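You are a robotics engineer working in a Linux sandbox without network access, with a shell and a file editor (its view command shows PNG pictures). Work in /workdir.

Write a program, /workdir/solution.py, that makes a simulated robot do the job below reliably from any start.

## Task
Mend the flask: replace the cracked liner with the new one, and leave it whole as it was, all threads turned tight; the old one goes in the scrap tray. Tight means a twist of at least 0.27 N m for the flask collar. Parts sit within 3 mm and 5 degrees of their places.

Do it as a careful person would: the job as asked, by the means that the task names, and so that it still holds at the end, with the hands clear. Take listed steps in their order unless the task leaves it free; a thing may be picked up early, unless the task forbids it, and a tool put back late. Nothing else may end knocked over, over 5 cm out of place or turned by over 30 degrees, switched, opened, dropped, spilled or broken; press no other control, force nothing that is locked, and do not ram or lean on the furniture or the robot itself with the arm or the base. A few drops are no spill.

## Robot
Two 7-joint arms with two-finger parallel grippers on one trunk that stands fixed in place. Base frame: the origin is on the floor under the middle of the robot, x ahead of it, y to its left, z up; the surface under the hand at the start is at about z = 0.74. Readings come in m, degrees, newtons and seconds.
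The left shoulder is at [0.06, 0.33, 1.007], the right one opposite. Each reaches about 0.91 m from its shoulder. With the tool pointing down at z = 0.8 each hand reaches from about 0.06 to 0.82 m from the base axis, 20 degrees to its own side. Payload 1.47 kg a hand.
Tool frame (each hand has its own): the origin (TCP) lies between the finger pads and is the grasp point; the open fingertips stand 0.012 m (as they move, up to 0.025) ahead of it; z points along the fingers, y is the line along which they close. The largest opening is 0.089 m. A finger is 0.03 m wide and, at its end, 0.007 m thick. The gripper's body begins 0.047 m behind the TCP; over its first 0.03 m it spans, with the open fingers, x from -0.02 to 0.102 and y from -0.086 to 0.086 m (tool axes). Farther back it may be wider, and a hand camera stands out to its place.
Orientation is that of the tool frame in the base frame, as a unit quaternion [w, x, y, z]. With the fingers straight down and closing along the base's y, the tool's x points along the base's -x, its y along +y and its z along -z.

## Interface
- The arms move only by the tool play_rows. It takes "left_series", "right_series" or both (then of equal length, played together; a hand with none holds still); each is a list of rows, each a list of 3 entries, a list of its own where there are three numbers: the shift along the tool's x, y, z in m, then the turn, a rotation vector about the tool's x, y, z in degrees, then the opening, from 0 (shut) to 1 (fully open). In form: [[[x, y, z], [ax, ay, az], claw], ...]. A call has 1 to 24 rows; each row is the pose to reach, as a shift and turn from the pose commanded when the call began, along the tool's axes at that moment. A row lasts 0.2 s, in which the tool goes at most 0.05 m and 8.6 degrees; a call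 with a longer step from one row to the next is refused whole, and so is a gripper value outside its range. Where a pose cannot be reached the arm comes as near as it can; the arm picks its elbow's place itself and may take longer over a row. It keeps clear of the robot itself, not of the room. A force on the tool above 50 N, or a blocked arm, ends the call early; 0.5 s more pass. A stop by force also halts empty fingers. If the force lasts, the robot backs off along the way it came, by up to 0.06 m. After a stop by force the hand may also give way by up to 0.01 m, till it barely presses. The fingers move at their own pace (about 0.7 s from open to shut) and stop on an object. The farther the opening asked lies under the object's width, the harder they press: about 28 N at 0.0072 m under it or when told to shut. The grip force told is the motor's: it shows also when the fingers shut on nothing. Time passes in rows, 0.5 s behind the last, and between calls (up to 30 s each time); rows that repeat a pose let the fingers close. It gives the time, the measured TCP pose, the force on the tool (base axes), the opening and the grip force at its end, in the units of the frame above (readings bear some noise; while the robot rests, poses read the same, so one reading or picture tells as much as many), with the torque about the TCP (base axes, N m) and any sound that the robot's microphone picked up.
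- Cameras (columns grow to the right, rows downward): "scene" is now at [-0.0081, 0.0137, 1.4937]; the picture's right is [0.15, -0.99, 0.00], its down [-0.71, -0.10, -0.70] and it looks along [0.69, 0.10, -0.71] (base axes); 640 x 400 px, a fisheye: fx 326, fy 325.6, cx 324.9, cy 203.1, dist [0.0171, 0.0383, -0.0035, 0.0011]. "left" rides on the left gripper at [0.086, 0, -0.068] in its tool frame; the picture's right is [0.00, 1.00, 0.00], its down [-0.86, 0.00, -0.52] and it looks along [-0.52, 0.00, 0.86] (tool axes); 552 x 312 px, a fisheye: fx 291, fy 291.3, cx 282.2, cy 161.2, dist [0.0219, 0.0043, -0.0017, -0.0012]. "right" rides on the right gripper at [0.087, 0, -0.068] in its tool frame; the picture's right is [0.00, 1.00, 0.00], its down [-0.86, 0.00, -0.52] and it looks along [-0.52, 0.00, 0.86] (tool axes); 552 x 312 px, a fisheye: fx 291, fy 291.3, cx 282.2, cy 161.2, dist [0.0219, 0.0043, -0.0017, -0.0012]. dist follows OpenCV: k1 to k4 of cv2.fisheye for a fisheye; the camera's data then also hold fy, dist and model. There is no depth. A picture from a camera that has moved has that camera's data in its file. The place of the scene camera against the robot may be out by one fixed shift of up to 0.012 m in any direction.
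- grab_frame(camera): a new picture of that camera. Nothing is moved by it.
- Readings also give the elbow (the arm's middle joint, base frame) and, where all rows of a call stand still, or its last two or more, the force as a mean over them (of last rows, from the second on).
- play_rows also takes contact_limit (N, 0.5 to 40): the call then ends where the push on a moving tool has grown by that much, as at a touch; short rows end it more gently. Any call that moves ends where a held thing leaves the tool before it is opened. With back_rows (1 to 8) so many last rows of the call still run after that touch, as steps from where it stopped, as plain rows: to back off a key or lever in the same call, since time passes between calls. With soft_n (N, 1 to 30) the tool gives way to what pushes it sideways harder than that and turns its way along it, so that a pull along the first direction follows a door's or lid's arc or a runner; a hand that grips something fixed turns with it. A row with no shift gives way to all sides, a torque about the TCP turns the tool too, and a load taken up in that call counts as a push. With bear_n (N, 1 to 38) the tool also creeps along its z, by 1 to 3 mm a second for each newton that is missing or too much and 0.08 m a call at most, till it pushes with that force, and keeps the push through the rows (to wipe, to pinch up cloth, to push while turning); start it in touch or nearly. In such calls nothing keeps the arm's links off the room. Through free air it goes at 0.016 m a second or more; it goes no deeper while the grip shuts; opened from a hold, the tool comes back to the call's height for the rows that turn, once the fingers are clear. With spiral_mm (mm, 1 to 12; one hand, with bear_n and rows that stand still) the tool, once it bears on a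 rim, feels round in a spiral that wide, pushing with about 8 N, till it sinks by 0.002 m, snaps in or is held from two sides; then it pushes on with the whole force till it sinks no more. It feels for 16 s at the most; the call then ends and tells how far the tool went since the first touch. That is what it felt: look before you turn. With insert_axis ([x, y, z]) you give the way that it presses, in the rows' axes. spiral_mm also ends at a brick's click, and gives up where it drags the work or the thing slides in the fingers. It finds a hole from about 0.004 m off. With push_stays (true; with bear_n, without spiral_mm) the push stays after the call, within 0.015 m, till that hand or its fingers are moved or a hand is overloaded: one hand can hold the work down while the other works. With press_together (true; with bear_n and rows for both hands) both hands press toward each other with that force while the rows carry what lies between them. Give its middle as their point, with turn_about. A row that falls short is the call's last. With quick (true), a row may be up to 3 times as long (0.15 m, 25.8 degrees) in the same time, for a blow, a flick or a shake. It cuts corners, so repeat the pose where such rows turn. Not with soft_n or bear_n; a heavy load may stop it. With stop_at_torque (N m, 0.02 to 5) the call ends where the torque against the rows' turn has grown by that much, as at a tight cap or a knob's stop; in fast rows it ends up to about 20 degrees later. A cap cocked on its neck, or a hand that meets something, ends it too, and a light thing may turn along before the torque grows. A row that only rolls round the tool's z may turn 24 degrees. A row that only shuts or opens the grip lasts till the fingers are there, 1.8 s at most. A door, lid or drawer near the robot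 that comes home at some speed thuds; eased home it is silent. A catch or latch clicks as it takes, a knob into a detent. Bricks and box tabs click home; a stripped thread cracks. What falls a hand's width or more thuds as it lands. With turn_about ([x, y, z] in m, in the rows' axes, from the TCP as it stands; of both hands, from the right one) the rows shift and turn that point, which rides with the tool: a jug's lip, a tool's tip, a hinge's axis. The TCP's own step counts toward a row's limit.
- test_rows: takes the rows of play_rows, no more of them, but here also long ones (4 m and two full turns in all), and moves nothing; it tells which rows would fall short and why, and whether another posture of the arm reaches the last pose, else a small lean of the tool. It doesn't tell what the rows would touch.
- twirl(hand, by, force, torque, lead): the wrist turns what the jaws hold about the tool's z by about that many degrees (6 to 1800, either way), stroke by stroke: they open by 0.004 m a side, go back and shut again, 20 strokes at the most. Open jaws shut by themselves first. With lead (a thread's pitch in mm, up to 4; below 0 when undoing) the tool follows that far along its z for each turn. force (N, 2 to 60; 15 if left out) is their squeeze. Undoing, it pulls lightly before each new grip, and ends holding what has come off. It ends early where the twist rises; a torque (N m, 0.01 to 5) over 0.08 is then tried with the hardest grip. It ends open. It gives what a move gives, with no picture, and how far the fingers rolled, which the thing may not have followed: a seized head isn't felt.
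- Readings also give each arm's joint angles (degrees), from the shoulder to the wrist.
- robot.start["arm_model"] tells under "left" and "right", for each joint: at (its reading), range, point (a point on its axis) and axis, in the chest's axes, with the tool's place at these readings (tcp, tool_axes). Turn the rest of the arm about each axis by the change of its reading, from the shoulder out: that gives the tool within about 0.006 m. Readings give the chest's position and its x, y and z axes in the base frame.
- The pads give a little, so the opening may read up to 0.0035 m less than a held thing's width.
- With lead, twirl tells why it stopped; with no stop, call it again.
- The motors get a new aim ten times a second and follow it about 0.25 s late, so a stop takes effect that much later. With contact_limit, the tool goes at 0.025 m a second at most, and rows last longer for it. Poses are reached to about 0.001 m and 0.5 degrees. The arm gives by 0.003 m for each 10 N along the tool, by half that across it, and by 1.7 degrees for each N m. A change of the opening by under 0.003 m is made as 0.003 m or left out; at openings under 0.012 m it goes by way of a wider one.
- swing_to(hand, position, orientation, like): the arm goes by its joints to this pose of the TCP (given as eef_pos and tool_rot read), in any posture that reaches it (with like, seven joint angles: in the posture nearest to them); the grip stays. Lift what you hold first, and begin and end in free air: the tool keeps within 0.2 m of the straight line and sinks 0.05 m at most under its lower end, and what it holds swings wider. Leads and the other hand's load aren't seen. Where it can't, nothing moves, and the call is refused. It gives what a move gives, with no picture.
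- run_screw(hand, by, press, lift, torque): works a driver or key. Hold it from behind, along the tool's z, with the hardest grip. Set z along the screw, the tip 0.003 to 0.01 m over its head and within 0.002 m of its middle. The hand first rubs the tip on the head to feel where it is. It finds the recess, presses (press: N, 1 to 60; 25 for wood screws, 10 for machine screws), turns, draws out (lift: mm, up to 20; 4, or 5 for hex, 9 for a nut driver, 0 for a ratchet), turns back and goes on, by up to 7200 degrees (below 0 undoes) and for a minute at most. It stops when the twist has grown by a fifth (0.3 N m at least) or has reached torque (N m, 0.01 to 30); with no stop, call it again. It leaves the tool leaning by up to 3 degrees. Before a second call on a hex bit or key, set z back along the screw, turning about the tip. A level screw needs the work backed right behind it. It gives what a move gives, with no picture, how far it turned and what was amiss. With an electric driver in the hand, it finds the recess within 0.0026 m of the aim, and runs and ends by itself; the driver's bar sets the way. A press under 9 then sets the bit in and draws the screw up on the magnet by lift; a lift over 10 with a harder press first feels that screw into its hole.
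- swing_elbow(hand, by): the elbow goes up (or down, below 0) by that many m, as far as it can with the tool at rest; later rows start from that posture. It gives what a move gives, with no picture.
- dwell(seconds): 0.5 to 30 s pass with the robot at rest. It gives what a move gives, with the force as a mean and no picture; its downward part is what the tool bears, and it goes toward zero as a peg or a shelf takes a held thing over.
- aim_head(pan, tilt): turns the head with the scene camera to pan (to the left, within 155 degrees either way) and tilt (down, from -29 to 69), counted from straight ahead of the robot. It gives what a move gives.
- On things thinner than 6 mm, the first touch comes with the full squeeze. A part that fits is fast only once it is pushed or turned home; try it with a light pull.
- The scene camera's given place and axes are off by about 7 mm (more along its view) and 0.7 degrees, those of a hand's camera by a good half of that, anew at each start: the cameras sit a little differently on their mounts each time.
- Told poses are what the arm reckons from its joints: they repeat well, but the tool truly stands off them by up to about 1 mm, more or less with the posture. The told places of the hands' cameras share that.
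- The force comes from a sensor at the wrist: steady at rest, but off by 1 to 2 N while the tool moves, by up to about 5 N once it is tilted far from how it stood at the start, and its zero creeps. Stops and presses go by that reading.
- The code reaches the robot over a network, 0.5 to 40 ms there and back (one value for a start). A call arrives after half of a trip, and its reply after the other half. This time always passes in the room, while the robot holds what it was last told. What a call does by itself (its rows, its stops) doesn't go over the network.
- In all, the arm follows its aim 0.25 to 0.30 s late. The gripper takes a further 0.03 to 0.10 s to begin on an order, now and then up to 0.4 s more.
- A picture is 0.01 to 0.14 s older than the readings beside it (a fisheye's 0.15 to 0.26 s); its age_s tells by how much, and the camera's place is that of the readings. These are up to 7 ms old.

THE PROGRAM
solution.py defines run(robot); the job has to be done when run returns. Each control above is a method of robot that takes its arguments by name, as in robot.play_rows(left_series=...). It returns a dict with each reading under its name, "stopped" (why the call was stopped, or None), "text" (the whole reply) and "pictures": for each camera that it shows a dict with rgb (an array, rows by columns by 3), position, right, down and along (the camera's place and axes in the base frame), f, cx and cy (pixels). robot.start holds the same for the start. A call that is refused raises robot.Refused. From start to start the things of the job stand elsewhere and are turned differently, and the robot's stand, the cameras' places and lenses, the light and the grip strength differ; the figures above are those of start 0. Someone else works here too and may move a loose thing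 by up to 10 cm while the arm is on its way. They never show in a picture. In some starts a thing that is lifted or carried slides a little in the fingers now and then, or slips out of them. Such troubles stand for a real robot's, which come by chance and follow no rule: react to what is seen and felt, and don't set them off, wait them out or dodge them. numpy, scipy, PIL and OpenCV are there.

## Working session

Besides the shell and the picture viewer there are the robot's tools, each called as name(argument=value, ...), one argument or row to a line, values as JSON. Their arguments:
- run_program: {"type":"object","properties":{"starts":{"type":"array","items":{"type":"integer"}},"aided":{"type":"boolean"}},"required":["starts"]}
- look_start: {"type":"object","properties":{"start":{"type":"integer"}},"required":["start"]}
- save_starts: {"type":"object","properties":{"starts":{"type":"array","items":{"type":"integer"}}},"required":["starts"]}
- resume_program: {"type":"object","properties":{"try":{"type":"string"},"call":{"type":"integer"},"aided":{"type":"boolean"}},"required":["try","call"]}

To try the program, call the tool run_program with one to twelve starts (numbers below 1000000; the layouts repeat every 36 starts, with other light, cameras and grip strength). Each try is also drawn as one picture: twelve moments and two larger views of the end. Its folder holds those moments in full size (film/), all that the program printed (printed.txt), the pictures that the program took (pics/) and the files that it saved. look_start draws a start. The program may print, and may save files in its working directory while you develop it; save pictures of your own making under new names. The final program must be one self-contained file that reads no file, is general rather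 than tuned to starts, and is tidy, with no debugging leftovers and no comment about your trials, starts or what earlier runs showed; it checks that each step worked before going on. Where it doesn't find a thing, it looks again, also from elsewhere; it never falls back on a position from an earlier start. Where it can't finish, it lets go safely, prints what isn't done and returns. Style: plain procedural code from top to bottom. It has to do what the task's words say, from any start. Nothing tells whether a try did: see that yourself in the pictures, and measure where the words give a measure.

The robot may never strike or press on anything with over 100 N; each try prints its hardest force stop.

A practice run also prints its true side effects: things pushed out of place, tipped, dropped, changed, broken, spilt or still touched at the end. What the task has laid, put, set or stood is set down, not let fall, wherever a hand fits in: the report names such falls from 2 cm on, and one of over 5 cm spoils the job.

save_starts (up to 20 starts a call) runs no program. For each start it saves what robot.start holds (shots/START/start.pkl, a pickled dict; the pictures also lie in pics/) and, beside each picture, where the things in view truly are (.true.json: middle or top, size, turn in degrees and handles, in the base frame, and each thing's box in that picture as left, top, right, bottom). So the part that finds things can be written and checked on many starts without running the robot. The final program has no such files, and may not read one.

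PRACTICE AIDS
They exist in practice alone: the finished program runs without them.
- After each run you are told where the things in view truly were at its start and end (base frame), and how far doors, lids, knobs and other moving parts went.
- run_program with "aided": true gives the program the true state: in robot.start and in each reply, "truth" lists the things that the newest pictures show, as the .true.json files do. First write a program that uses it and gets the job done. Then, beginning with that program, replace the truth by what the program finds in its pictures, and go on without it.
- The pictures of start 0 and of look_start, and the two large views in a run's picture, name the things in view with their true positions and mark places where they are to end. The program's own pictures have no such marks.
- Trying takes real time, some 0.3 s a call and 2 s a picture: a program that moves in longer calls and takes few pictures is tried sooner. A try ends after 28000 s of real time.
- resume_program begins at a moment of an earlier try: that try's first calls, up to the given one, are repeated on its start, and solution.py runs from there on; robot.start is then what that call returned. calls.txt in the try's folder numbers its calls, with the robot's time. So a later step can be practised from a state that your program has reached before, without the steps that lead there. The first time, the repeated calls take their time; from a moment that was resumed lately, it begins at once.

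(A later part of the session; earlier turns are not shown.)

```bash
cd /workdir; ls; cat build.sh; wc -l src/*.py; cat src/a_head.py src/b_parts.py
```

```text
build.sh
dev
pics
runs
shots
solution.py
src
start0
tmp
#!/bin/bash
# build.sh dev|nosave|final
cd /workdir
cat src/[a-z]_*.py > solution.py
if [ "$1" != final ]; then
  { echo; [ "$1" = nosave ] && echo "SAVE = False" || echo "SAVE = True"; echo "_HOOKS = r'''"; cat dev/hooks.py; echo "'''"; cat dev/shim.py; } >> solution.py
fi
python3 -c "import ast;ast.parse(open('solution.py').read())" && wc -l solution.py
   34 src/a_head.py
   43 src/b_parts.py
  234 src/c_vision.py
  109 src/d_find.py
  150 src/e_move.py
   82 src/f_plan.py
  429 src/g_job.py
 1081 total
"""Mend the flask: swap its cracked liner for the new one.

The right hand holds the shell from the side at a clear work spot. The left hand takes the flask apart and builds it
up again. Parts are found by fitting their outlines, as bodies of revolution, to the edges in the pictures.
"""
from types import SimpleNamespace

import cv2
import numpy as np
from scipy import ndimage
from scipy.optimize import least_squares
from scipy.spatial.transform import Rotation

UP = np.array([0.0, 0.0, 1.0])
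TABLE = 0.740
TRAY, TRAY_RIM = (0.125, 0.06), 0.768     # half length and width, height of the rim
CELL = 0.004
SHOULDER = {'left': np.array([0.06, 0.33, 1.007]), 'right': np.array([0.06, -0.33, 1.007])}
WIDE = 0.0889                             # the grippers' full opening
SIDE_GRIP = TABLE + 0.080                 # the fingers pass between the handle's bars at this height
SIDE_POSTURE = [-28, 76, 60, 130, 153, 62, 125]   # right arm with its wrist housing turned up, off the table
DIP = 7                                   # the right hand dips by this much to keep its wrist over the tray's rim
LEAN = 30                                 # the left hand leans by this much to reach the liners


class Stuck(Exception):
    """The job cannot go on."""


class Lost(Exception):
    """What the hand held has left it."""


now = SimpleNamespace()

# Each part as it sits in the whole flask, in mm: the profile's corners (radius, height over the flask's foot,
# 1 for a crease that shows as an edge), further circles that show, and circles on which its colour shows.
PARTS = {
    'shell': dict(profile=[(43, 0, 1), (43, 5, 1), (40, 6, 1), (40, 122, 1), (38, 122.1, 1), (38, 136, 1)],
                  circles=[(35, 136)], colour='orange', skin=[(40, 40), (40, 105)]),
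    'liner': dict(profile=[(30, 8, 0), (32.7, 12, 0), (32.7, 135, 0), (16.5, 162, 0), (16.5, 187, 1)],
                  circles=[(12.5, 187)], colour=None, skin=[]),
    'seal': dict(profile=[(22.3, 158, 1), (22.3, 170, 1)],
                 circles=[(17.3, 170)], colour='cream', skin=[(20, 170)]),
    'collar': dict(profile=[(41, 122, 1), (41, 140, 0), (39, 148, 0), (34, 160, 0), (25, 176, 1), (24, 176.1, 0), (24, 194, 1)],
                   circles=[(17, 194)], colour='black', skin=[(36, 156), (20, 194)]),
    'stopper': dict(profile=[(11, 174, 1), (12.5, 194, 0), (20, 194.1, 1), (20, 209, 0), (17, 212, 0)],
                    circles=[], colour='red', skin=[(12, 212), (20, 203)]),
    'cup': dict(profile=[(28.3, 176, 1), (27.5, 220, 0), (25.5, 222, 0)],
                circles=[], colour='orange', skin=[(15, 222), (28, 200)]),
}
WHOLE = ['shell', 'collar', 'cup']

# How each part is handled, in m. grip: the grasp point's height over the flask's foot; width: between the fingers;
# entry: how far over its place it first meets the flask; rest: how far over its place it comes to rest unforced;
# span and push: the opening and the force (N) with which the fingertips press on its top.
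HANDLING = {
    'cup': SimpleNamespace(grip=0.209, width=0.0558, entry=0.037, rest=0.000, span=0.0, push=8),
    'stopper': SimpleNamespace(grip=0.2205, width=0.0392, entry=0.021, rest=0.007, span=0.0, push=30),
    'collar': SimpleNamespace(grip=0.202, width=0.048, entry=0.066, rest=0.010, span=0.033, push=3),
    'seal': SimpleNamespace(grip=0.1835, width=0.0427, entry=0.030, rest=0.000, span=0.037, push=3),
    'liner': SimpleNamespace(grip=0.191, width=0.0329, entry=0.129, rest=0.000, span=0.022, push=3),
}


def part_of(thing):
    return thing.split()[-1]


def ways(thing):
    return HANDLING[part_of(thing)]


def extent(thing):
    """The radius of a thing and the heights of its foot and top over its origin."""
    profile = np.array(PARTS[part_of(thing)]['profile']) / 1000
    return profile[:, 0].max(), profile[0, 1], profile[-1, 1]
```

```bash
cd /workdir; cat src/c_vision.py src/d_find.py
```

```text
# ---------------------------------------------------------------- geometry

def unit(v):
    return v / np.linalg.norm(v, axis=-1, keepdims=True)


def heading(degrees):
    return np.array([np.cos(np.radians(degrees)), np.sin(np.radians(degrees)), 0.0])


def bearing(v):
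    return np.degrees(np.arctan2(v[1], v[0]))


def frame(z, x):
    """Rotation matrix with this z axis and an x axis as near as can be to the one given."""
    z = unit(np.asarray(z, float))
    x = unit(x - z * (x @ z))
    return np.column_stack([x, np.cross(z, x), z])


def turn(degrees):
    return Rotation.from_rotvec(degrees, degrees=True).as_matrix()


def at_height(p, z):
    return np.array([p[0], p[1], z], float)


def apart(a, b):
    return np.hypot(a[0] - b[0], a[1] - b[1])


# ---------------------------------------------------------------- pictures

def develop(picture, tool=None, width=None):
    """A picture with its edge images. A hand's picture also keeps where the fingers were."""
    rgb = cv2.GaussianBlur(picture['rgb'].astype(np.float32), (0, 0), 0.9)
    gx, gy = cv2.Sobel(rgb, -1, 1, 0) / 8, cv2.Sobel(rgb, -1, 0, 1) / 8
    tensor = np.dstack([(gx * gx).sum(2), (gx * gy).sum(2), (gy * gy).sum(2)])
    energy = tensor[..., 0] + tensor[..., 2]
    noise = 6 + 6 * np.percentile(energy, 30)
    grain = np.dstack([tensor[..., 0] - tensor[..., 2], 2 * tensor[..., 1]]) / (energy + noise)[..., None]
    return SimpleNamespace(
        rgb=rgb, tensor=tensor, noise=noise, grain=grain, tool=tool, width=width, floor=0,
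        eye=np.array(picture['position'], float),
        axes=unit(np.array([picture['right'], picture['down'], picture['along']], float)),
        focal=np.array([picture['f'], picture['fy']]), centre=np.array([picture['cx'], picture['cy']]),
        dist=picture['dist'])


def remounted(view, error):
    """The view with its camera shifted (m) and turned (degrees) along its own axes."""
    return SimpleNamespace(**{**vars(view), 'eye': view.eye + error[:3] @ view.axes,
                              'axes': turn(error[3:6]).T @ view.axes})


def pixels(view, points):
    c = (points - view.eye) @ view.axes.T
    r = np.hypot(c[..., 0], c[..., 1]) + 1e-12
    angle = np.arctan2(r, c[..., 2])
    a2, k = angle * angle, view.dist
    scale = angle * (1 + a2 * (k[0] + a2 * (k[1] + a2 * (k[2] + a2 * k[3])))) / r
    return view.centre + view.focal * c[..., :2] * scale[..., None]


def sample(image, uv):
    flat = np.zeros((-(-uv[..., 0].size // 512) * 512, 2), np.float32)
    flat[:uv[..., 0].size] = uv.reshape(-1, 2)
    values = cv2.remap(image, flat.reshape(-1, 512, 2), None, cv2.INTER_LINEAR)
    return values.reshape(len(flat), -1)[:uv[..., 0].size].reshape(uv.shape[:-1] + (-1,))


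def in_sight(view, points):
    """Which points lie in the picture and not behind the camera's own fingers."""
    uv = pixels(view, points)
    seen = ((uv > 2) & (uv < np.array(view.rgb.shape[1::-1]) - 3)).all(-1) & (points[..., 2] > view.floor)
    if view.tool is not None:
        p, eye = (points - view.tool[0]) @ view.tool[1], (view.eye - view.tool[0]) @ view.tool[1]
        for x in (0.016, 0.0, -0.016):
            share = (eye[0] - x) / np.maximum(eye[0] - p[..., 0], 1e-6)
            q = eye + share[..., None] * (p - eye)
            seen &= ~((share < 1.05) & (np.abs(q[..., 1]) > view.width / 2 - 0.0015) & (np.abs(q[..., 1]) < 0.08)
                      & (q[..., 2] < finger_reach(view.width) + 0.003))
    return seen


def finger_reach(width):
    """How far the fingertips stand ahead of the grasp point."""
    return np.interp(width, [0.03, 0.04, 0.055, 0.08, 0.089], [0.025, 0.024, 0.022, 0.0154, 0.012])


def is_colour(rgb, colour):
    red, green, blue = np.moveaxis(rgb, -1, 0)
    high, low = rgb.max(-1), rgb.min(-1)
    if colour == 'orange':
        return (red > 1.25 * green) & (green > 1.15 * blue) & (red > 40)
    if colour == 'red':
        return (red > 1.4 * green) & (green < 1.35 * blue + 5) & (red > 30)
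    if colour == 'cream':
        return (low > 80) & (low > 0.65 * high)
    return (high < 110) & (high - low < 30)


# ---------------------------------------------------------------- outlines

def circle(radius, height, spacing=0.003):
    phi = np.linspace(0, 2 * np.pi, max(12, int(2 * np.pi * radius / spacing)), endpoint=False)
    cos, sin = np.cos(phi), np.sin(phi)
    return np.column_stack([radius * cos, radius * sin, height + 0 * phi]), np.column_stack([-sin, cos, 0 * phi])


def hidden_by(names, points, eye):
    """Which points, given in the parts' own frame, lie behind these parts."""
    way = unit(eye - points)
    steps = np.array([1.5, 3, 5, 8, 11, 15, 20, 26, 33, 41, 50, 60, 75, 90, 110, 135, 160]) / 1000
    q = points[:, None] + steps[:, None] * way[:, None]
    hidden = np.zeros(len(points), bool)
    for name in names:
        r, h = np.array(PARTS[name]['profile'])[:, :2].T / 1000
        hidden |= (np.hypot(q[..., 0], q[..., 1]) < np.interp(q[..., 2], h, r, 0, 0) - 0.0003).any(1)
    return hidden


def outline(names, origin, axis, eye, others=()):
    """Points on the edges that these parts show from the eye, the edges' directions, and points of known colour."""
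    basis = frame(axis, eye - origin + 1e-6)
    local_eye = (eye - origin) @ basis
    away, _, high = local_eye
    edges, skins = [], []
    for name in names:
        part = PARTS[name]
        corners = np.array(part['profile'])
        r, h = corners[:, 0] / 1000, corners[:, 1] / 1000
        dr, dh = np.diff(r, prepend=0, append=0), np.diff(h, prepend=h[0], append=h[-1])
        for i in range(len(r)):
            p, t = circle(r[i], h[i])
            facing = [dh[j] * (away * t[:, 1] - r[i]) - dr[j] * (high - h[i]) > 0 for j in (i, i + 1)]
            keep = (facing[0] | facing[1]) if corners[i, 2] else (facing[0] != facing[1])
            edges.append((p[keep], t[keep]))
            cos = (r[i] + dr[i] / dh[i] * (high - h[i])) / away if i else 1
            if abs(cos) < 1:
                count = round(np.hypot(dr[i], dh[i]) / 0.003)
                back = (np.arange(count) + 0.5) / max(count, 1)
                for sin in (np.sqrt(1 - cos * cos), -np.sqrt(1 - cos * cos)):
                    step = np.array([dr[i] * cos, dr[i] * sin, dh[i]])
                    p = np.array([r[i] * cos, r[i] * sin, h[i]]) - back[:, None] * step
                    edges.append((p, np.tile(unit(step), (count, 1))))
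        edges += [circle(a / 1000, b / 1000) for a, b in part['circles']]
        for a, b in part['skin']:
            p = circle(a / 1000, b / 1000, 0.008)[0]
            p = p[~hidden_by([*names, *others], p, local_eye)]
            skins.append((part['colour'], origin + p @ basis.T))
    points, tangents = (np.concatenate(v) for v in zip(*edges))
    shown = ~hidden_by([*names, *others], points, local_eye)
    return origin + points[shown] @ basis.T, tangents[shown] @ basis.T, skins


def normals_in(view, points, tangents):
    uv = pixels(view, points)
    along = unit(pixels(view, points + 1e-4 * tangents) - uv + 1e-9)
    return uv, np.stack([-along[..., 1], along[..., 0]], -1)


def match(view, shape, shifts=np.zeros((1, 3)), blur=0.0):
    """How well an outline lies on the picture's edges and colours, from 0 to 1, at each of these shifts."""
    points, tangents, skins = shape
    moved = points + shifts[:, None]
    seen = in_sight(view, moved)
    n = normals_in(view, points, tangents)[1]
    grain = sample(blurred_grain(view, blur), pixels(view, moved))
    agreement = grain[..., 0] * (n[:, 0] ** 2 - n[:, 1] ** 2) + grain[..., 1] * 2 * n[:, 0] * n[:, 1]
    score = (agreement * seen).sum(1) / np.maximum(seen.sum(1), 0.55 * len(points))
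    right, shown = np.ones(len(shifts)), np.ones(len(shifts))
    for colour, skin in skins:
        if len(skin):
            moved = skin + shifts[:, None]
            seen = in_sight(view, moved)
            right += (is_colour(sample(view.rgb, pixels(view, moved)), colour) & seen).sum(1)
            shown += seen.sum(1)
    return score * np.minimum(1, 1.5 * right / shown)


def blurred_grain(view, blur):
    if not blur:
        return view.grain
    if getattr(view, 'blur', None) != blur:
        view.blur, view.soft_grain = blur, cv2.GaussianBlur(view.grain, (0, 0), blur)
    return view.soft_grain


def nearest_edges(view, points, tangents, reach):
    """For each outline point: the pixel of the edge that lies across it within reach, its normal and a weight."""
    uv, n = normals_in(view, points, tangents)
    offsets = np.arange(-reach - 1, reach + 1.01, 0.5)
    t = sample(view.tensor, uv[:, None] + offsets[:, None] * n[:, None])
    across = t[..., 0] * n[:, :1] ** 2 + 2 * t[..., 1] * n[:, :1] * n[:, 1:] + t[..., 2] * n[:, 1:] ** 2
    clear = np.maximum(2 * across - t[..., 0] - t[..., 2], 0) / (t[..., 0] + t[..., 2] + 2 * view.noise)
    strength = np.sqrt(np.maximum(across, 0))
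    before, here, after = strength[:, :-2], strength[:, 1:-1], strength[:, 2:]
    merit = ((here > before) & (here >= after)) * clear[:, 1:-1] * here ** 0.3 * np.exp(-(offsets[1:-1] / reach) ** 2)
    best = (np.arange(len(uv)), merit.argmax(1))
    bend = np.minimum(before[best] - 2 * here[best] + after[best], -1e-6)
    offset = offsets[1:-1][best[1]] + np.clip(0.25 * (before[best] - after[best]) / bend, -0.5, 0.5)
    weight = clear[:, 1:-1][best] * (merit[best] > 0) * in_sight(view, points)
    return uv + offset[:, None] * n, n, weight


def fit(scene, spread, reaches=(6, 4, 2.5, 2)):
    """Adjusts parameters, which start at zero and are expected within spread, till the outlines lie on edges.

    scene(parameters) gives a list of (view, part names, origin, axis, names of parts that may hide them).
    """
    spread = np.array(spread, float)
    x = np.zeros(len(spread))
    for reach in reaches:
        found = []
        for view, names, origin, axis, others in scene(x * spread):
            points, tangents, _ = outline(names, origin, axis, view.eye, others)
            local = (points - origin) @ frame(axis, view.eye - origin + 1e-6)
            found.append((local, *nearest_edges(view, points, tangents, reach)))

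        def misses(x):
            out = [x]
            for (view, _, origin, axis, _), (local, uv, n, weight) in zip(scene(x * spread), found):
                points = origin + local @ frame(axis, view.eye - origin + 1e-6).T
                miss = ((pixels(view, points) - uv) * n).sum(1) / (0.25 * reach)
                out.append(np.sign(miss) * np.sqrt(weight * np.log1p(miss * miss)))
            return np.concatenate(out)

        x = least_squares(misses, x, method='lm', max_nfev=12 * (len(x) + 1)).x
    return x * spread


# ---------------------------------------------------------------- finding things

def settle(views, names, origin):
    """The place of upright parts, refined from a close guess, and how well they match there."""
    shift = fit(lambda s: [(v, names, origin + [*s, 0], UP, ()) for v in views], [0.02, 0.02], (5, 3, 2))
    origin = origin + [*shift, 0]
    return origin, best_views([match(v, outline(names, origin, UP, v.eye)) for v in views])[0]


def best_views(scores):
    """The mean over the better half of the views, since not every view shows every place."""
    return np.sort(scores, axis=0)[len(scores) // 2:].mean(0)


def search(views, names, middle, radius):
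    """The best place for upright parts within radius of middle, and how well they match there."""
    top = middle + UP * np.mean([PARTS[n]['profile'][-1][1] for n in names]) / 1000
    step = 2.5 * np.mean([np.linalg.norm(v.eye - top) / v.focal[0] for v in views])
    cell = step * (np.mgrid[:13, :13, :1].reshape(3, -1).T - [6, 6, 0])
    count = int(np.ceil(radius / (13 * step) - 0.5))
    found = []
    for tile in 13 * step * np.mgrid[-count:count + 1, -count:count + 1, :1].reshape(3, -1).T:
        if np.linalg.norm(tile) < radius + 9 * step:
            scores = best_views([match(v, outline(names, middle + tile, UP, v.eye), cell, 1.5) for v in views])
            found.append((scores.max(), middle + tile + cell[scores.argmax()]))
    found.sort(key=lambda f: -f[0])
    return max((settle(views, names, origin) for _, origin in found[:4]), key=lambda f: f[1])


def mounting_error(views, names, origins):
    """How a hand camera truly sits, from differently turned views of standing parts; and where these stand."""
    middle = np.mean(origins, axis=0)
    marks = [outline(names, origin, UP, v.eye)[0] - origin for v, origin in zip(views, origins)]
    spread = np.array([0.004] * 3 + [0.5] * 3 + [0.02] * 2)

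    def misses(x):
        x = x * spread
        return np.concatenate([x / spread] + [
            (pixels(remounted(v, x), middle + [*x[6:], 0] + m[::8]) - pixels(v, origin + m[::8])).ravel() / 3
            for v, origin, m in zip(views, origins, marks)])

    rough = least_squares(misses, np.zeros(8)).x * spread
    x = rough + fit(lambda d: [(remounted(v, rough + d), names, middle + [*(rough + d)[6:], 0], UP, ()) for v in views],
                    spread, (5, 3, 2, 2))
    return x[:6], middle + [*x[6:], 0]


def handle_bearing(sightings):
    """The direction in which the handle points, from (view, flask origin) pairs."""
    path = np.array([(0.046, 0.028), (0.074, 0.028), (0.081, 0.036), (0.081, 0.099), (0.074, 0.107), (0.046, 0.107)])
    bearings = np.arange(0, 360, 3)
    scores = np.zeros(len(bearings))
    for view, origin in sightings:
        for i, degrees in enumerate(bearings):
            corners = path[:, :1] * heading(degrees) + path[:, 1:] * UP
            bars = [np.linspace(corners[k], corners[k + 1], n) for k, n in ((0, 6), (2, 14), (4, 6))]
            line, along = np.concatenate(bars), np.concatenate([np.tile(unit(b[1] - b[0]), (len(b), 1)) for b in bars])
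            shown = ~hidden_by(WHOLE, line, view.eye - origin)
            line, along = origin + line[shown], along[shown]
            if len(line):
                side = 0.006 * unit(np.cross(along, view.eye - line))
                shape = np.concatenate([line + side, line - side]), np.tile(along, (2, 1)), [('black', line)]
                scores[i] += shown.mean() * match(view, shape, blur=1.0)[0]
    return bearings[ndimage.gaussian_filter1d(scores, 1, mode='wrap').argmax()]


def ground_grid(z):
    """Points of the level plane in front of the robot, a map cell apart."""
    x, y = np.mgrid[0.1:1.05:CELL, -0.6:0.9:CELL]
    return np.dstack([x, y, z + 0 * x])


def find_tray(view, near):
    """The middle of the tray, the bearing of its long side and how well it matches."""
    grid = ground_grid(TRAY_RIM)
    seen = in_sight(view, grid)
    rgb = sample(view.rgb, pixels(view, grid))
    gx, gy = cv2.Sobel(rgb, -1, 0, 1) / 8, cv2.Sobel(rgb, -1, 1, 0) / 8
    xx, xy, yy = (gx * gx).sum(2), (gx * gy).sum(2), (gy * gy).sum(2)
    grain = [(g * seen / (xx + yy + 4 * view.noise)).astype(np.float32) for g in (xx - yy, 2 * xy)]
    dark = (is_colour(rgb, 'black') & seen).astype(np.float32)
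    u, v = np.mgrid[-36:37, -36:37] * CELL
    best = None, None, -1
    for degrees in range(-90, 90, 3):
        cos, sin = heading(degrees)[:2]
        a, b = np.abs(u * cos + v * sin) - TRAY[0], np.abs(v * cos - u * sin) - TRAY[1]
        ends, sides = [np.exp(-((c + 0.003) / 0.005) ** 2) * (d < -0.01) for c, d in ((a, b), (b, a))]
        inside = (np.maximum(a, b) < -0.025) * 1.0
        along = grain[0] * (cos * cos - sin * sin) + grain[1] * 2 * cos * sin
        score = (0.4 * cv2.filter2D(along, -1, ends / ends.sum()) - 0.6 * cv2.filter2D(along, -1, sides / sides.sum()))
        score = score * (0.5 + 0.5 * cv2.filter2D(dark, -1, inside / inside.sum()))
        score = score * (np.linalg.norm((grid - near)[..., :2], axis=-1) < 0.45)
        if score.max() > best[2]:
            best = grid[np.unravel_index(score.argmax(), score.shape)], degrees, score.max()
    return best


def bare_table(view, near):
    """The map cells that this picture shows as bare table: the largest plain patch around a point on it."""
    grid = ground_grid(TABLE)
    uv = pixels(view, grid)
    soft = cv2.GaussianBlur(np.log(view.rgb + 10), (0, 0), 1.0)
    slope = np.sqrt((cv2.Sobel(soft, -1, 1, 0) ** 2 + cv2.Sobel(soft, -1, 0, 1) ** 2).mean(2)) / 8
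    plain = (sample(cv2.dilate(slope, np.ones((2, 2))), uv)[..., 0] < 0.022) & in_sight(view, grid)
    patches = ndimage.label(ndimage.binary_opening(plain, iterations=2))[0]
    around = patches[np.linalg.norm((grid - near)[..., :2], axis=-1) < 0.25]
    return patches == np.bincount(around[around > 0], minlength=2).argmax()
```

```bash
cd /workdir; cat src/e_move.py src/f_plan.py
```

```text
# ---------------------------------------------------------------- moving

def tool(hand):
    w, x, y, z = now.reading[hand + '_tool_rot']
    return np.array(now.reading[hand + '_eef_pos'], float), Rotation.from_quat([x, y, z, w]).as_matrix()


def width(hand):
    return now.reading[hand + '_gripper_width']


def pointing(degrees, lean=0):
    """Fingers down, with the camera on the side of this bearing; leaning lifts the fingertips toward that side."""
    return frame(heading(degrees) * np.sin(np.radians(lean)) - UP * np.cos(np.radians(lean)), heading(degrees))


def sideways(degrees, lift=0):
    """Fingers level, or lifted by an angle, and the camera on top, for a hand that comes from this bearing."""
    return frame(UP * np.tan(np.radians(lift)) - heading(degrees), UP)


def outward(p, hand='left'):
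    return bearing(p - SHOULDER[hand])


def wrap(degrees):
    return (degrees + 180) % 360 - 180


def move(hand, p, R=None, step=0.04, touch=None, **options):
    """Moves the tool straight to a pose, ending at a touch of so many newtons. Tells whether it got there."""
    p0, R0 = now.aim[hand]
    R = R0 if R is None else R
    shift, spin = (p - p0) @ R0, Rotation.from_matrix(R0.T @ R).as_rotvec(degrees=True)
    count = int(np.ceil(max(np.linalg.norm(shift) / step, np.linalg.norm(spin) / 7.5, 1) - 1e-6))
    shares = np.arange(1, min(count, 24) + 1) / count
    rows = [[(shift * s).tolist(), (spin * s).tolist(), now.opening[hand] / WIDE] for s in shares]
    if touch:
        options['contact_limit'] = touch
    now.reading = now.robot.play_rows(**{hand + '_series': rows}, **options)
    share = shares[-1]
    if now.reading['stopped'] and shift @ shift > 1e-8:
        share = (tool(hand)[0] - p0) @ (p - p0) / (shift @ shift)
    now.aim[hand] = p0 + share * (p - p0), R0 @ turn(spin * share)
    astray = np.linalg.norm(tool(hand)[0] - now.aim[hand][0]) > 0.012
    if astray:
        now.aim[hand] = tool(hand)
    check_hold(hand)
    if now.reading['stopped'] or astray:
        return False
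    return count <= 24 or move(hand, p, R, step, **options)


def check_hold(hand):
    held = now.held[hand]
    if held and ('left the' in (now.reading['stopped'] or '') or width(hand) < held.width - 0.008):
        now.held[hand] = None
        raise Lost(held.thing)


def shift_by(hand, offset, **options):
    return move(hand, now.aim[hand][0] + offset, **options)


def rise_to(z, **options):
    p = now.aim['left'][0]
    return p[2] >= z or move('left', at_height(p, z), **options)


def arm_pose(hand, joints):
    """The tool's position and orientation at these joint angles."""
    start = now.robot.start
    model = start['arm_model'][hand]
    turns = turn(unit(np.array(model['axis'])) * (joints - np.array(model['at']))[:, None])
    p, R = np.array(start['chest position']), np.array(start['chest axes']).T
    for point, Q in zip(np.array(model['point']), turns):
        p, R = p + R @ (point - Q @ point), R @ Q
    return p + R @ model['tcp'], R @ np.array(model['tool_axes']).T


def posture(hand, p, R, like=None):
    """Joint angles near to like that reach a pose, or None."""
    if like is None:
        like = [-outward(p), -10, 0, 110, 0, 70, wrap(bearing(R[:, 0]) - outward(p))]
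    low, high = (np.array(now.robot.start['arm_model'][hand]['range']) + [8, -8]).T
    like = np.clip(like, low + 1, high - 1)

    def misses(joints):
        q, Q = arm_pose(hand, joints)
        return np.concatenate([1000 * (q - p), 300 * Rotation.from_matrix(Q @ R.T).as_rotvec(), 0.01 * (joints - like)])

    result = least_squares(misses, like, bounds=(low, high), max_nfev=60)
    return result.x if np.linalg.norm(result.fun[:6]) < 1 else None


def swing(hand, p, R, like=None):
    """Takes an empty hand through free air to a pose, in a posture well inside the joints' ranges."""
    joints = posture(hand, p, R, like)
    if joints is None:
        return False
    x, y, z, w = Rotation.from_matrix(R).as_quat().tolist()
    try:
        now.reading = now.robot.swing_to(hand=hand, position=[float(v) for v in p], orientation=[w, x, y, z],
                                         like=joints.tolist())
    except now.robot.Refused:
        return False
    now.aim[hand] = tool(hand) if now.reading['stopped'] else (np.array(p, float), R)
    return not now.reading['stopped']


def travel(p, R):
    """Takes the left hand across to a pose, turning it the way round that its wrist allows."""
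    if not now.held['left'] and swing('left', p, R):
        return
    p0, R0 = now.aim['left']
    roll = wrap(bearing(R[:, 0]) - outward(p)) - now.reading['left_joint angles'][6] + outward(p) - outward(p0)
    roll += wrap(bearing(R[:, 0]) - bearing(R0[:, 0]) - roll)
    halfway = abs(roll) < 120 or move('left', (p0 + p) / 2, turn(UP * roll / 2) @ R0, step=0.03)
    if not (halfway and move('left', p, R, step=0.03)):
        raise Stuck('the left hand could not get to where it was needed')


def grip(hand, opening):
    now.opening[hand] = min(opening, WIDE)
    now.reading = now.robot.play_rows(**{hand + '_series': [[[0, 0, 0], [0, 0, 0], now.opening[hand] / WIDE]]})


def release(hand, opening):
    now.held[hand] = None
    grip(hand, opening)


def pause():
    now.reading = now.robot.dwell(seconds=0.5)


def load():
    """The weight on the left wrist, up to a constant."""
    pause()
    return -now.reading['left_mean force'][2]


def look(camera):
    pause()
    picture = now.robot.grab_frame(camera=camera)['pictures'][camera]
    if camera == 'scene':
        return develop(picture)
    return remounted(develop(picture, tool(camera), width(camera)), now.mount[camera])


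# ---------------------------------------------------------------- choosing places

def from_tray(points):
    along = heading(now.tray[1])
    offset = points - now.tray[0]
    return np.hypot(np.maximum(np.abs(offset @ along) - TRAY[0], 0),
                    np.maximum(np.abs(offset @ np.cross(UP, along)) - TRAY[1], 0))


def from_line(points, a, b):
    way = (b - a)[:2]
    offset = (points - a)[..., :2]
    share = np.clip(offset @ way / (way @ way + 1e-9), 0, 1)
    return np.linalg.norm(offset - share[..., None] * way, axis=-1)


def bare_spots(radius):
    """Points of the table with at least this much bare table around them."""
    return ground_grid(TABLE)[::2, ::2][ndimage.distance_transform_edt(now.bare)[::2, ::2] * CELL > radius]


def obstacles(but):
    """What stands about, with the right hand, as upright cylinders (place, radius, top)."""
    things = [(origin, extent(t)[0], origin[2] + extent(t)[2]) for t, origin in now.places.items() if t != but]
    arm = [(now.flask + s * heading(now.side), r, TABLE + 0.19)
           for s, r in ((0, 0.055), (0.06, 0.09), (0.13, 0.07), (0.2, 0.07), (0.27, 0.07))]
    return things + arm + [(now.flask + 0.08 * heading(now.handle), 0.015, TABLE + 0.115)]


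def hand_bearing(thing, origin):
    """The bearing for the left hand's camera that leaves most room for taking a thing here, and that room."""
    z = origin[2] + ways(thing).grip
    rolls = np.arange(-140, 141, 10)
    angles = np.radians(outward(origin) + rolls)
    room = np.full(len(rolls), 0.04)
    for place, radius, top in obstacles(thing):
        dx, dy = (place - origin)[:2]
        x, y = dx * np.cos(angles) + dy * np.sin(angles), np.abs(dy * np.cos(angles) - dx * np.sin(angles))
        boxes = [(-0.016, 0.016, 0.07)] + [(-0.05, 0.05, 0.088), (0, 0.11, 0.035)] * int(top > z + 0.03)
        for low, high, half in boxes:
            room = np.minimum(room, np.hypot(x - np.clip(x, low, high), np.maximum(y - half, 0)) - radius)
    handy = now.reading['left_joint angles'][6] if now.held['left'] else -90
    best = (room - 2e-5 * np.abs(rolls - handy)).argmax()
    return outward(origin) + rolls[best], room[best]


def work_spot(home):
    """A clear place for the flask that both hands reach well."""
    spots = bare_spots(0.055)
    wrists = spots + 0.15 * unit(at_height(SHOULDER['right'], TABLE) - spots)
    spots = spots[(spots[:, 0] > 0.36) & (from_tray(spots) > 0.09) & (from_tray(wrists) > 0.07)
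                  & (np.linalg.norm((spots - now.places['new liner'])[:, :2], axis=1) > 0.19)]
    cost = np.linalg.norm(spots - [0.44, 0.08, TABLE], axis=1)
    if not len(spots) or cost.min() > 0.15:
        raise Stuck('there is no clear spot to work at')
    return spots[cost.argmin()]


def parking_spot(thing):
    """The origin at which to stand a thing: on bare table near the flask, with room for the hand."""
    radius, foot, _ = extent(thing)
    tall = part_of(thing) == 'liner'
    spots = bare_spots(max(radius + 0.025, 0.05))
    reach = np.linalg.norm((spots - SHOULDER['left'])[:, :2], axis=1)
    spots = spots[(reach > (0.40 if tall else 0.27)) & (reach < (0.72 if tall else 0.60))]
    room = np.linalg.norm((spots - now.flask)[:, :2], axis=1) - 0.19
    for other, origin in now.places.items():
        if other != thing:
            gap = 0.17 if tall or part_of(other) == 'liner' else radius + extent(other)[0] + 0.045
            room = np.minimum(room, np.linalg.norm((spots - origin)[:, :2], axis=1) - gap)
    if tall:
        room = np.minimum(room, from_line(spots, now.flask, now.home) - 0.17)
        if 'new liner' in now.places and thing != 'new liner':
            room = np.minimum(room, from_line(spots, now.flask, now.places['new liner']) - 0.13)
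    cost = np.linalg.norm(spots - now.flask, axis=1) + 20 * np.maximum(-room, 0)
    for i in np.argsort(cost)[:400]:
        origin = spots[i] - UP * foot
        if room[i] > -0.03 and (tall or hand_bearing(thing, origin)[1] > 0.02):
            return origin
    raise Stuck('there is no room to put the %s down' % thing)
```

```bash
cd /workdir; cat src/g_job.py
```

```text
# ---------------------------------------------------------------- the survey

def fold_away(hand):
    if hand == 'left':
        return swing('left', np.array([0.22, 0.68, 1.15]), pointing(335), [-65, -20, 0, 110, 0, 90, -90])
    return swing('right', np.array([0.30, -0.55, 1.15]), pointing(137), [-40, -20, 0, 110, 0, 90, -170])


def look_down(x, y):
    """A picture straight down on this point from well above everything."""
    travel(np.array([x - 0.04, y, 1.13]), pointing(0, 31))
    return look('left')


def survey():
    """Finds the flask, the tray, the new liner and the bare table."""
    fold_away('left')
    fold_away('right')
    now.reading = now.robot.aim_head(pan=12, tilt=52)
    scene = look('scene')
    views = [look_down(x, y) for x, y in ((0.42, 0.52), (0.66, 0.52), (0.66, 0.25), (0.42, 0.16))]
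    now.flask, score = search([scene], WHOLE, np.array([0.6, 0.05, TABLE]), 0.45)
    if score < 0.5:
        raise Stuck('the flask was not found')
    now.tray = find_tray(scene, now.flask)
    now.places['new liner'], score = search(views, ['liner'], np.array([0.64, 0.38, TABLE + 0.001]), 0.28)
    now.bare = bare_table(views[0], np.array([0.42, 0.52, TABLE])) | bare_table(views[3], np.array([0.40, 0.16, TABLE]))
    now.sightings = [(v, search([v], WHOLE, now.flask, 0.03)[0]) for v in (scene, views[2], views[3])]
    now.handle = handle_bearing(now.sightings)
    travel(np.array([0.40, 0.52, 1.13]), pointing(0, 31))


# ---------------------------------------------------------------- the right hand and the shell

def side_to_come_from():
    """The bearing from which the right hand reaches the flask and stays clear of its handle."""
    natural = outward(now.flask, 'right') + 180
    return min((natural + d for d in range(-30, 31) if abs(wrap(natural + d - now.handle)) >= 90),
               key=lambda d: abs(d - natural))


def spot_flask(camera):
    view = look(camera)
    for radius in (0.02, 0.15):
        origin, score = search([view], WHOLE, now.flask, radius)
        if score > 0.35:
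            return view, origin
    raise Stuck('the flask is not where it was seen')


def wrist_is_up():
    joints = now.reading['right_joint angles']
    return joints[5] > 0 and abs(joints[6]) > 75


def reach_for_shell():
    """Brings the open right hand down beside the flask; on the way it learns how its camera sits."""
    now.side = side_to_come_from()
    above = at_height(now.flask + 0.11 * heading(now.side), 1.07)
    if not (swing('right', above, sideways(now.side, 22), SIDE_POSTURE) and wrist_is_up()):
        raise Stuck('the right hand does not reach the flask')
    sightings = []
    for veer, z, roll in ((0, 0.92, 10), (22, 0.91, -45), (0, 0.88, 0)):
        side = now.side + veer
        move('right', at_height(now.flask + 0.105 * heading(side), z), sideways(side) @ turn([0, 0, roll]))
        sightings.append(spot_flask('right'))
    views, origins = zip(*sightings)
    now.mount['right'], now.flask = mounting_error(views, WHOLE, origins)
    front = at_height(now.flask + 0.075 * heading(now.side), SIDE_GRIP)
    move('right', front + UP * 0.02, sideways(now.side, -DIP))
    if not move('right', front, touch=5, step=0.004):
        raise Stuck('something is in the way of the right hand')
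    now.flask = spot_flask('right')[1]
    move('right', at_height(now.flask + 0.065 * heading(now.side), SIDE_GRIP))


def close_on_shell(dip):
    short = 0.002 + 0.0006 * dip
    if not move('right', at_height(now.flask + short * heading(now.side), SIDE_GRIP), sideways(now.side, -dip),
                touch=3, step=0.004):
        raise Stuck('the right hand touched the flask too early')
    grip('right', 0)
    if abs(width('right') - 0.0794) > 0.003:
        raise Stuck('the right hand did not get the shell')
    now.held['right'] = SimpleNamespace(thing='shell', width=width('right'), offset=now.flask - tool('right')[0])


def carry_flask(to, side):
    """Carries the flask just above the table and sets it down."""
    over_tray = from_tray(np.linspace(now.flask, to, 20)).min() < 0.06
    lift = UP * (0.04 if over_tray else 0.018)
    hand = at_height(to + 0.006 * heading(side), SIDE_GRIP)
    shift_by('right', lift, step=0.01)
    if not move('right', hand + lift, sideways(side, -DIP), step=0.02):
        raise Stuck('the flask could not be carried')
    if move('right', hand - UP * 0.012, step=0.002, touch=3):
        raise Stuck('the flask found no table under it')
    release('right', WIDE)
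    now.flask, now.handle, now.side = at_height(to, TABLE), now.handle + side - now.side, side
    now.flask = spot_flask('right')[1]


def set_up_flask():
    reach_for_shell()
    close_on_shell(DIP)
    now.home, now.home_side = now.flask, now.side
    spot = work_spot(now.flask)
    carry_flask(spot, outward(spot, 'right') + 180)
    close_on_shell(0)
    now.stack = ['shell', 'liner', 'seal', 'collar', 'stopper', 'cup']


def put_flask_back():
    release('right', WIDE)
    close_on_shell(DIP)
    carry_flask(now.home, now.home_side)
    move('right', at_height(now.flask + 0.075 * heading(now.side), SIDE_GRIP + 0.003), step=0.01)
    move('right', at_height(now.flask + 0.11 * heading(now.side), 0.90), step=0.02)
    move('right', at_height(now.flask + 0.11 * heading(now.side), 1.07), sideways(now.side, 22))
    fold_away('right')


def note_flask(origin=None):
    """Keeps the flask's place up to date: from a new measurement, or from how the right hand has given way."""
    held = now.held['right']
    if origin is not None:
        held.offset = origin - tool('right')[0]
    now.flask = at_height(tool('right')[0] + held.offset, TABLE)


def calibrate_left():
    sightings = []
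    for roll, z in ((150, 1.02), (60, 1.02), (-30, 1.02), (-120, 1.02), (-120, 1.10), (60, 1.10)):
        travel(at_height(now.flask, z), pointing(outward(now.flask) + roll))
        sightings.append(spot_flask('left'))
    views, origins = zip(*sightings)
    now.mount['left'], origin = mounting_error(views, WHOLE, origins)
    note_flask(origin)


# ---------------------------------------------------------------- the left hand and the loose parts

def hand_pose(thing, origin):
    """The left hand's orientation for taking or standing a thing here."""
    if part_of(thing) == 'liner':
        return pointing(outward(origin), LEAN)
    return pointing(now.side if apart(origin, now.flask) < 0.02 else hand_bearing(thing, origin)[0])


def go_over(thing, origin, R):
    """Brings the left hand, with what it holds, over everything else to above a thing's place."""
    hang = ways(thing).grip - extent(thing)[1] if now.held['left'] else 0.03
    z = TABLE + (0.155 if hang > 0.1 else 0.24) + hang
    rise_to(z)
    travel(at_height(origin, z), R)


def close_on(thing, origin, R):
    """Lowers the open left hand around a thing and grips it. Tells whether it has it."""
    way = ways(thing)
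    move('left', origin + UP * (way.grip + 0.04), R)
    if not move('left', origin + UP * way.grip, touch=3, step=0.004):
        return False
    grip('left', way.width - 0.0037 if thing == 'seal' else 0)
    if abs(width('left') - way.width) > 0.0045:
        grip('left', way.width + 0.025)
        return False
    p, R = tool('left')
    now.held['left'] = SimpleNamespace(thing=thing, width=width('left'), origin=(origin - p) @ R * [1, 0, 1], axis=UP @ R)
    return True


def see_held():
    """Measures how the part sits in the left hand. Gives its origin and axis as they stand now."""
    held = now.held['left']
    names, height = [part_of(held.thing)], ways(held.thing).grip - 0.015
    view = look('left')
    p, R = view.tool
    level = frame(held.axis, np.array([1.0, 0, 0]))

    def pose(x):
        axis = turn([0, x[3], 0]) @ held.axis
        return p + R @ (held.origin + level @ x[:3] + height * (held.axis - axis)), R @ axis

    def scored(start, spread):
        x = start + fit(lambda d: [(view, names, *pose(start + d), ())], spread, (5, 3, 2))
        return match(view, outline(names, *pose(x), view.eye))[0], x

    shifts = np.mgrid[-14:15, :1, -14:15].reshape(3, -1).T * 0.0012
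    slid = []
    for tilt in (-16, -8, 0, 8, 16):
        scores = match(view, outline(names, *pose(np.array([0, 0, 0, tilt])), view.eye), shifts @ (R @ level).T, 1.5)
        slid.append(scored(np.array([*shifts[scores.argmax()], tilt]), [0.004, 0.0005, 0.004, 3]))
    kept, slid = scored(np.zeros(4), [0.003, 0.0005, 1e-5, 0.01]), max(slid, key=lambda r: r[0])
    held.tried = kept, slid
    held.score, x = slid if slid[0] > kept[0] + 0.08 else kept
    origin, axis = pose(x)
    held.origin, held.axis = (origin - p) @ R * [1, 0, 1], axis @ R
    return p + R @ held.origin, axis


def held_origin():
    p, R = tool('left')
    return p + R @ now.held['left'].origin


def line_up(target):
    """Moves the left hand so that the held part stands upright with its origin at the target."""
    see_held()
    held, R = now.held['left'], now.aim['left'][1]
    R = turn(np.degrees(np.cross(R @ held.axis, UP))) @ R
    return move('left', target - R @ held.origin, R, step=0.01)


def stand(thing, origin):
    """Sets the held thing down with its origin here, by touch, and lets go."""
    R = hand_pose(thing, origin)
    go_over(thing, origin, R)
    move('left', origin + UP * (ways(thing).grip + 0.045), R, step=0.03)
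    line_up(origin + UP * 0.012)
    if thing == 'seal':
        shift_by('left', -UP * 0.0115, step=0.002, touch=2)
    elif shift_by('left', -UP * 0.03, step=0.0015, touch=2):
        raise Stuck('the %s found nothing to stand on' % thing)
    now.places[thing] = at_height(held_origin(), origin[2])
    release('left', ways(thing).width + 0.02)
    shift_by('left', UP * 0.06, step=0.02)


def locate(thing):
    """Looks at a standing thing from just above it till the hand is over it."""
    names, height = [part_of(thing)], ways(thing).grip
    for _ in range(4):
        origin = now.places[thing]
        R = hand_pose(thing, origin)
        if apart(now.aim['left'][0], origin) > 0.01:
            go_over(thing, origin, R)
        move('left', origin + UP * (height + 0.06), R)
        found, score = search([look('left')], names, origin, 0.01)
        if score < 0.3:
            move('left', origin + UP * (height + 0.16), R)
            found, score = search([look('left')], names, origin, 0.13)
        now.places[thing] = found
        if apart(found, origin) < 0.012 and score >= 0.3:
            return found, R
    raise Stuck('the %s was not found' % thing)


def fetch(thing):
    grip('left', ways(thing).width + 0.025)
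    for _ in range(3):
        if close_on(thing, *locate(thing)):
            del now.places[thing]
            shift_by('left', UP * 0.02, step=0.005)
            return
        shift_by('left', UP * 0.06)
    raise Stuck('the %s could not be picked up' % thing)


def see_top(names):
    """The origin of these topmost parts of the flask, seen by the left hand from above."""
    view = look('left')
    view.floor = TABLE + 0.115
    note_flask()
    shift = fit(lambda s: [(view, names, now.flask + [*s, 0], UP, now.stack)], [0.002, 0.002], (5, 3, 2))
    return now.flask + [*shift, 0]


# ---------------------------------------------------------------- taking the flask apart

def take_off(thing):
    """Takes the topmost part off the flask and stands it on the table."""
    way = ways(thing)
    R = hand_pose(thing, now.flask)
    grip('left', way.width + 0.025)
    go_over(thing, now.flask, R)
    move('left', now.flask + UP * (way.grip + 0.05))
    note_flask(see_top(['collar']) if thing == 'collar' else None)
    if not close_on(thing, now.flask, R):
        raise Stuck('the %s could not be gripped' % thing)
    if thing == 'collar':
        unscrew()
    if thing == 'seal':
        ease_seal_off()
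    shift_by('left', UP * 0.012, step=0.002)
    shift_by('left', UP * (way.entry - 0.002), step=0.008)
    now.stack.remove(part_of(thing))
    stand(thing, parking_spot(thing))


def unscrew():
    for _ in range(3):
        now.reading = now.robot.twirl(hand='left', by=-1500, force=25, lead=-3)
        now.aim['left'] = tool('left')
        if 'come off' in now.reading['text']:
            return
    raise Stuck('the collar did not come off')


def ease_seal_off():
    """The seal can sit wedged on the liner. Twists and rocks it till the liner's weight no longer hangs on it."""
    empty = load()
    shift_by('left', UP * 0.004, step=0.002)
    p, R = now.aim['left']
    for spin in ([0, 0, 20], [0, 0, -20], [3, 0, 0], [-3, 0, 0], [0, 3, 0], [0, -3, 0]) * 2:
        if load() < empty + 1:
            return
        Q = R @ turn(spin)
        move('left', p + 0.02 * (R - Q)[:, 2], Q)
        move('left', p, R)
    raise Stuck('the seal did not come off the liner')


# ---------------------------------------------------------------- building it up

def put_on(thing):
    """Fetches a part, lowers it into its place in the flask and makes it fast."""
    way = ways(thing)
    fetch(thing)
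    note_flask()
    target = now.neck if thing == 'seal' else now.flask
    go_over(thing, target, hand_pose(thing, now.flask))
    for _ in range(3):
        move('left', at_height(now.aim['left'][0], TABLE + way.grip + way.entry + 0.02), step=0.01)
        if thing == 'seal':
            grip('left', way.width - 0.0002)
        line_up(target + UP * (way.entry + 0.004))
        look('right')
        if lower_in(thing):
            break
    else:
        raise Stuck('the %s did not go in' % thing)
    if thing == 'collar':
        screw_tight()
    release('left', way.width + 0.02)
    now.stack.append(part_of(thing))
    if abs(press_top(thing)) > 0.002:
        raise Stuck('the %s does not sit in its place' % thing)
    move('left', now.flask + UP * (way.grip + 0.05), pointing(now.side), step=0.02)
    grip('left', 0.07)
    if thing == 'new liner':
        now.neck = see_top(['liner'])
    if thing == 'collar':
        note_flask(see_top(['collar']))


def lower_in(thing):
    """Lowers the lined-up part, feeling round if it meets a rim. Tells whether it went down to its rest."""
    way = ways(thing)

    def sink():
        depth = held_origin()[2] - TABLE - way.rest
        shift_by('left', -UP * (depth + (0 if thing == 'seal' else 0.005)), step=0.003, touch=3)
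        return held_origin()[2] - TABLE < way.rest + 0.003

    if sink() or thing == 'seal':
        return True
    down = (-UP @ now.aim['left'][1]).tolist()
    now.reading = now.robot.play_rows(left_series=[[[0, 0, 0], [0, 0, 0], 0]] * 4, bear_n=8, spiral_mm=5, insert_axis=down)
    now.aim['left'] = tool('left')[0], now.aim['left'][1]
    check_hold('left')
    return sink()


def press_top(thing):
    """Presses on a part's top with the fingertips. Gives how far above its proper height it is."""
    way = ways(thing)
    top = now.flask + UP * (extent(thing)[2] + finger_reach(way.span))
    move('left', at_height(now.aim['left'][0], top[2] + 0.02), step=0.01)
    move('left', at_height(now.neck if thing == 'seal' else top, top[2] + 0.02), pointing(now.side))
    grip('left', way.span)
    if shift_by('left', -UP * 0.025, step=0.002, touch=3):
        return -0.005
    if way.push > 3:
        now.reading = now.robot.play_rows(left_series=[[[0, 0, 0], [0, 0, 0], way.span / WIDE]] * 8, bear_n=way.push)
        now.aim['left'] = tool('left')[0], now.aim['left'][1]
    return tool('left')[0][2] - top[2]


def screw_tight():
    now.held['left'] = None
    for _ in range(3):
        now.reading = now.robot.twirl(hand='left', by=1500, force=25, lead=3, torque=0.42)
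        now.aim['left'] = tool('left')
        if 'torque asked' in now.reading['text']:
            return
    raise Stuck('the collar did not get tight')


def scrap_old_liner():
    fetch('old liner')
    middle, degrees, _ = now.tray
    spots = middle + np.linspace(-0.07, 0.07, 15)[:, None] * heading(degrees)
    reach = np.linalg.norm((spots - SHOULDER['left'])[:, :2], axis=1)
    spot = spots[(np.abs(np.linspace(-0.07, 0.07, 15)) + 10 * np.maximum(reach - 0.72, 0)).argmin()]
    z = TABLE + 0.155 + 0.183
    rise_to(z)
    way = np.array([min(now.flask[0] - 0.16, 0.45), now.flask[1], z])
    travel(way, pointing(outward(way), LEAN))
    stand('old liner', at_height(spot, TABLE + 0.004 - 0.008))
    rise_to(1.08)
    travel(np.array([0.40, 0.40, 1.13]), pointing(0, 31))


def run(robot):
    hands = ('left', 'right')
    now.robot, now.reading = robot, robot.start
    now.aim = {hand: tool(hand) for hand in hands}
    now.opening = {hand: WIDE for hand in hands}
    now.held = {hand: None for hand in hands}
    now.mount = {hand: np.zeros(6) for hand in hands}
    now.places = {}
    try:
        survey()
        set_up_flask()
        calibrate_left()
        for thing in ('cup', 'stopper', 'collar', 'seal', 'old liner'):
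            take_off(thing)
        for thing in ('new liner', 'seal', 'collar', 'stopper', 'cup'):
            put_on(thing)
        rise_to(1.1)
        travel(np.array([0.40, 0.50, 1.13]), pointing(0, 31))
        put_flask_back()
        scrap_old_liner()
        print('done')
    except (Stuck, Lost) as trouble:
        print('Not done:', repr(trouble))
```

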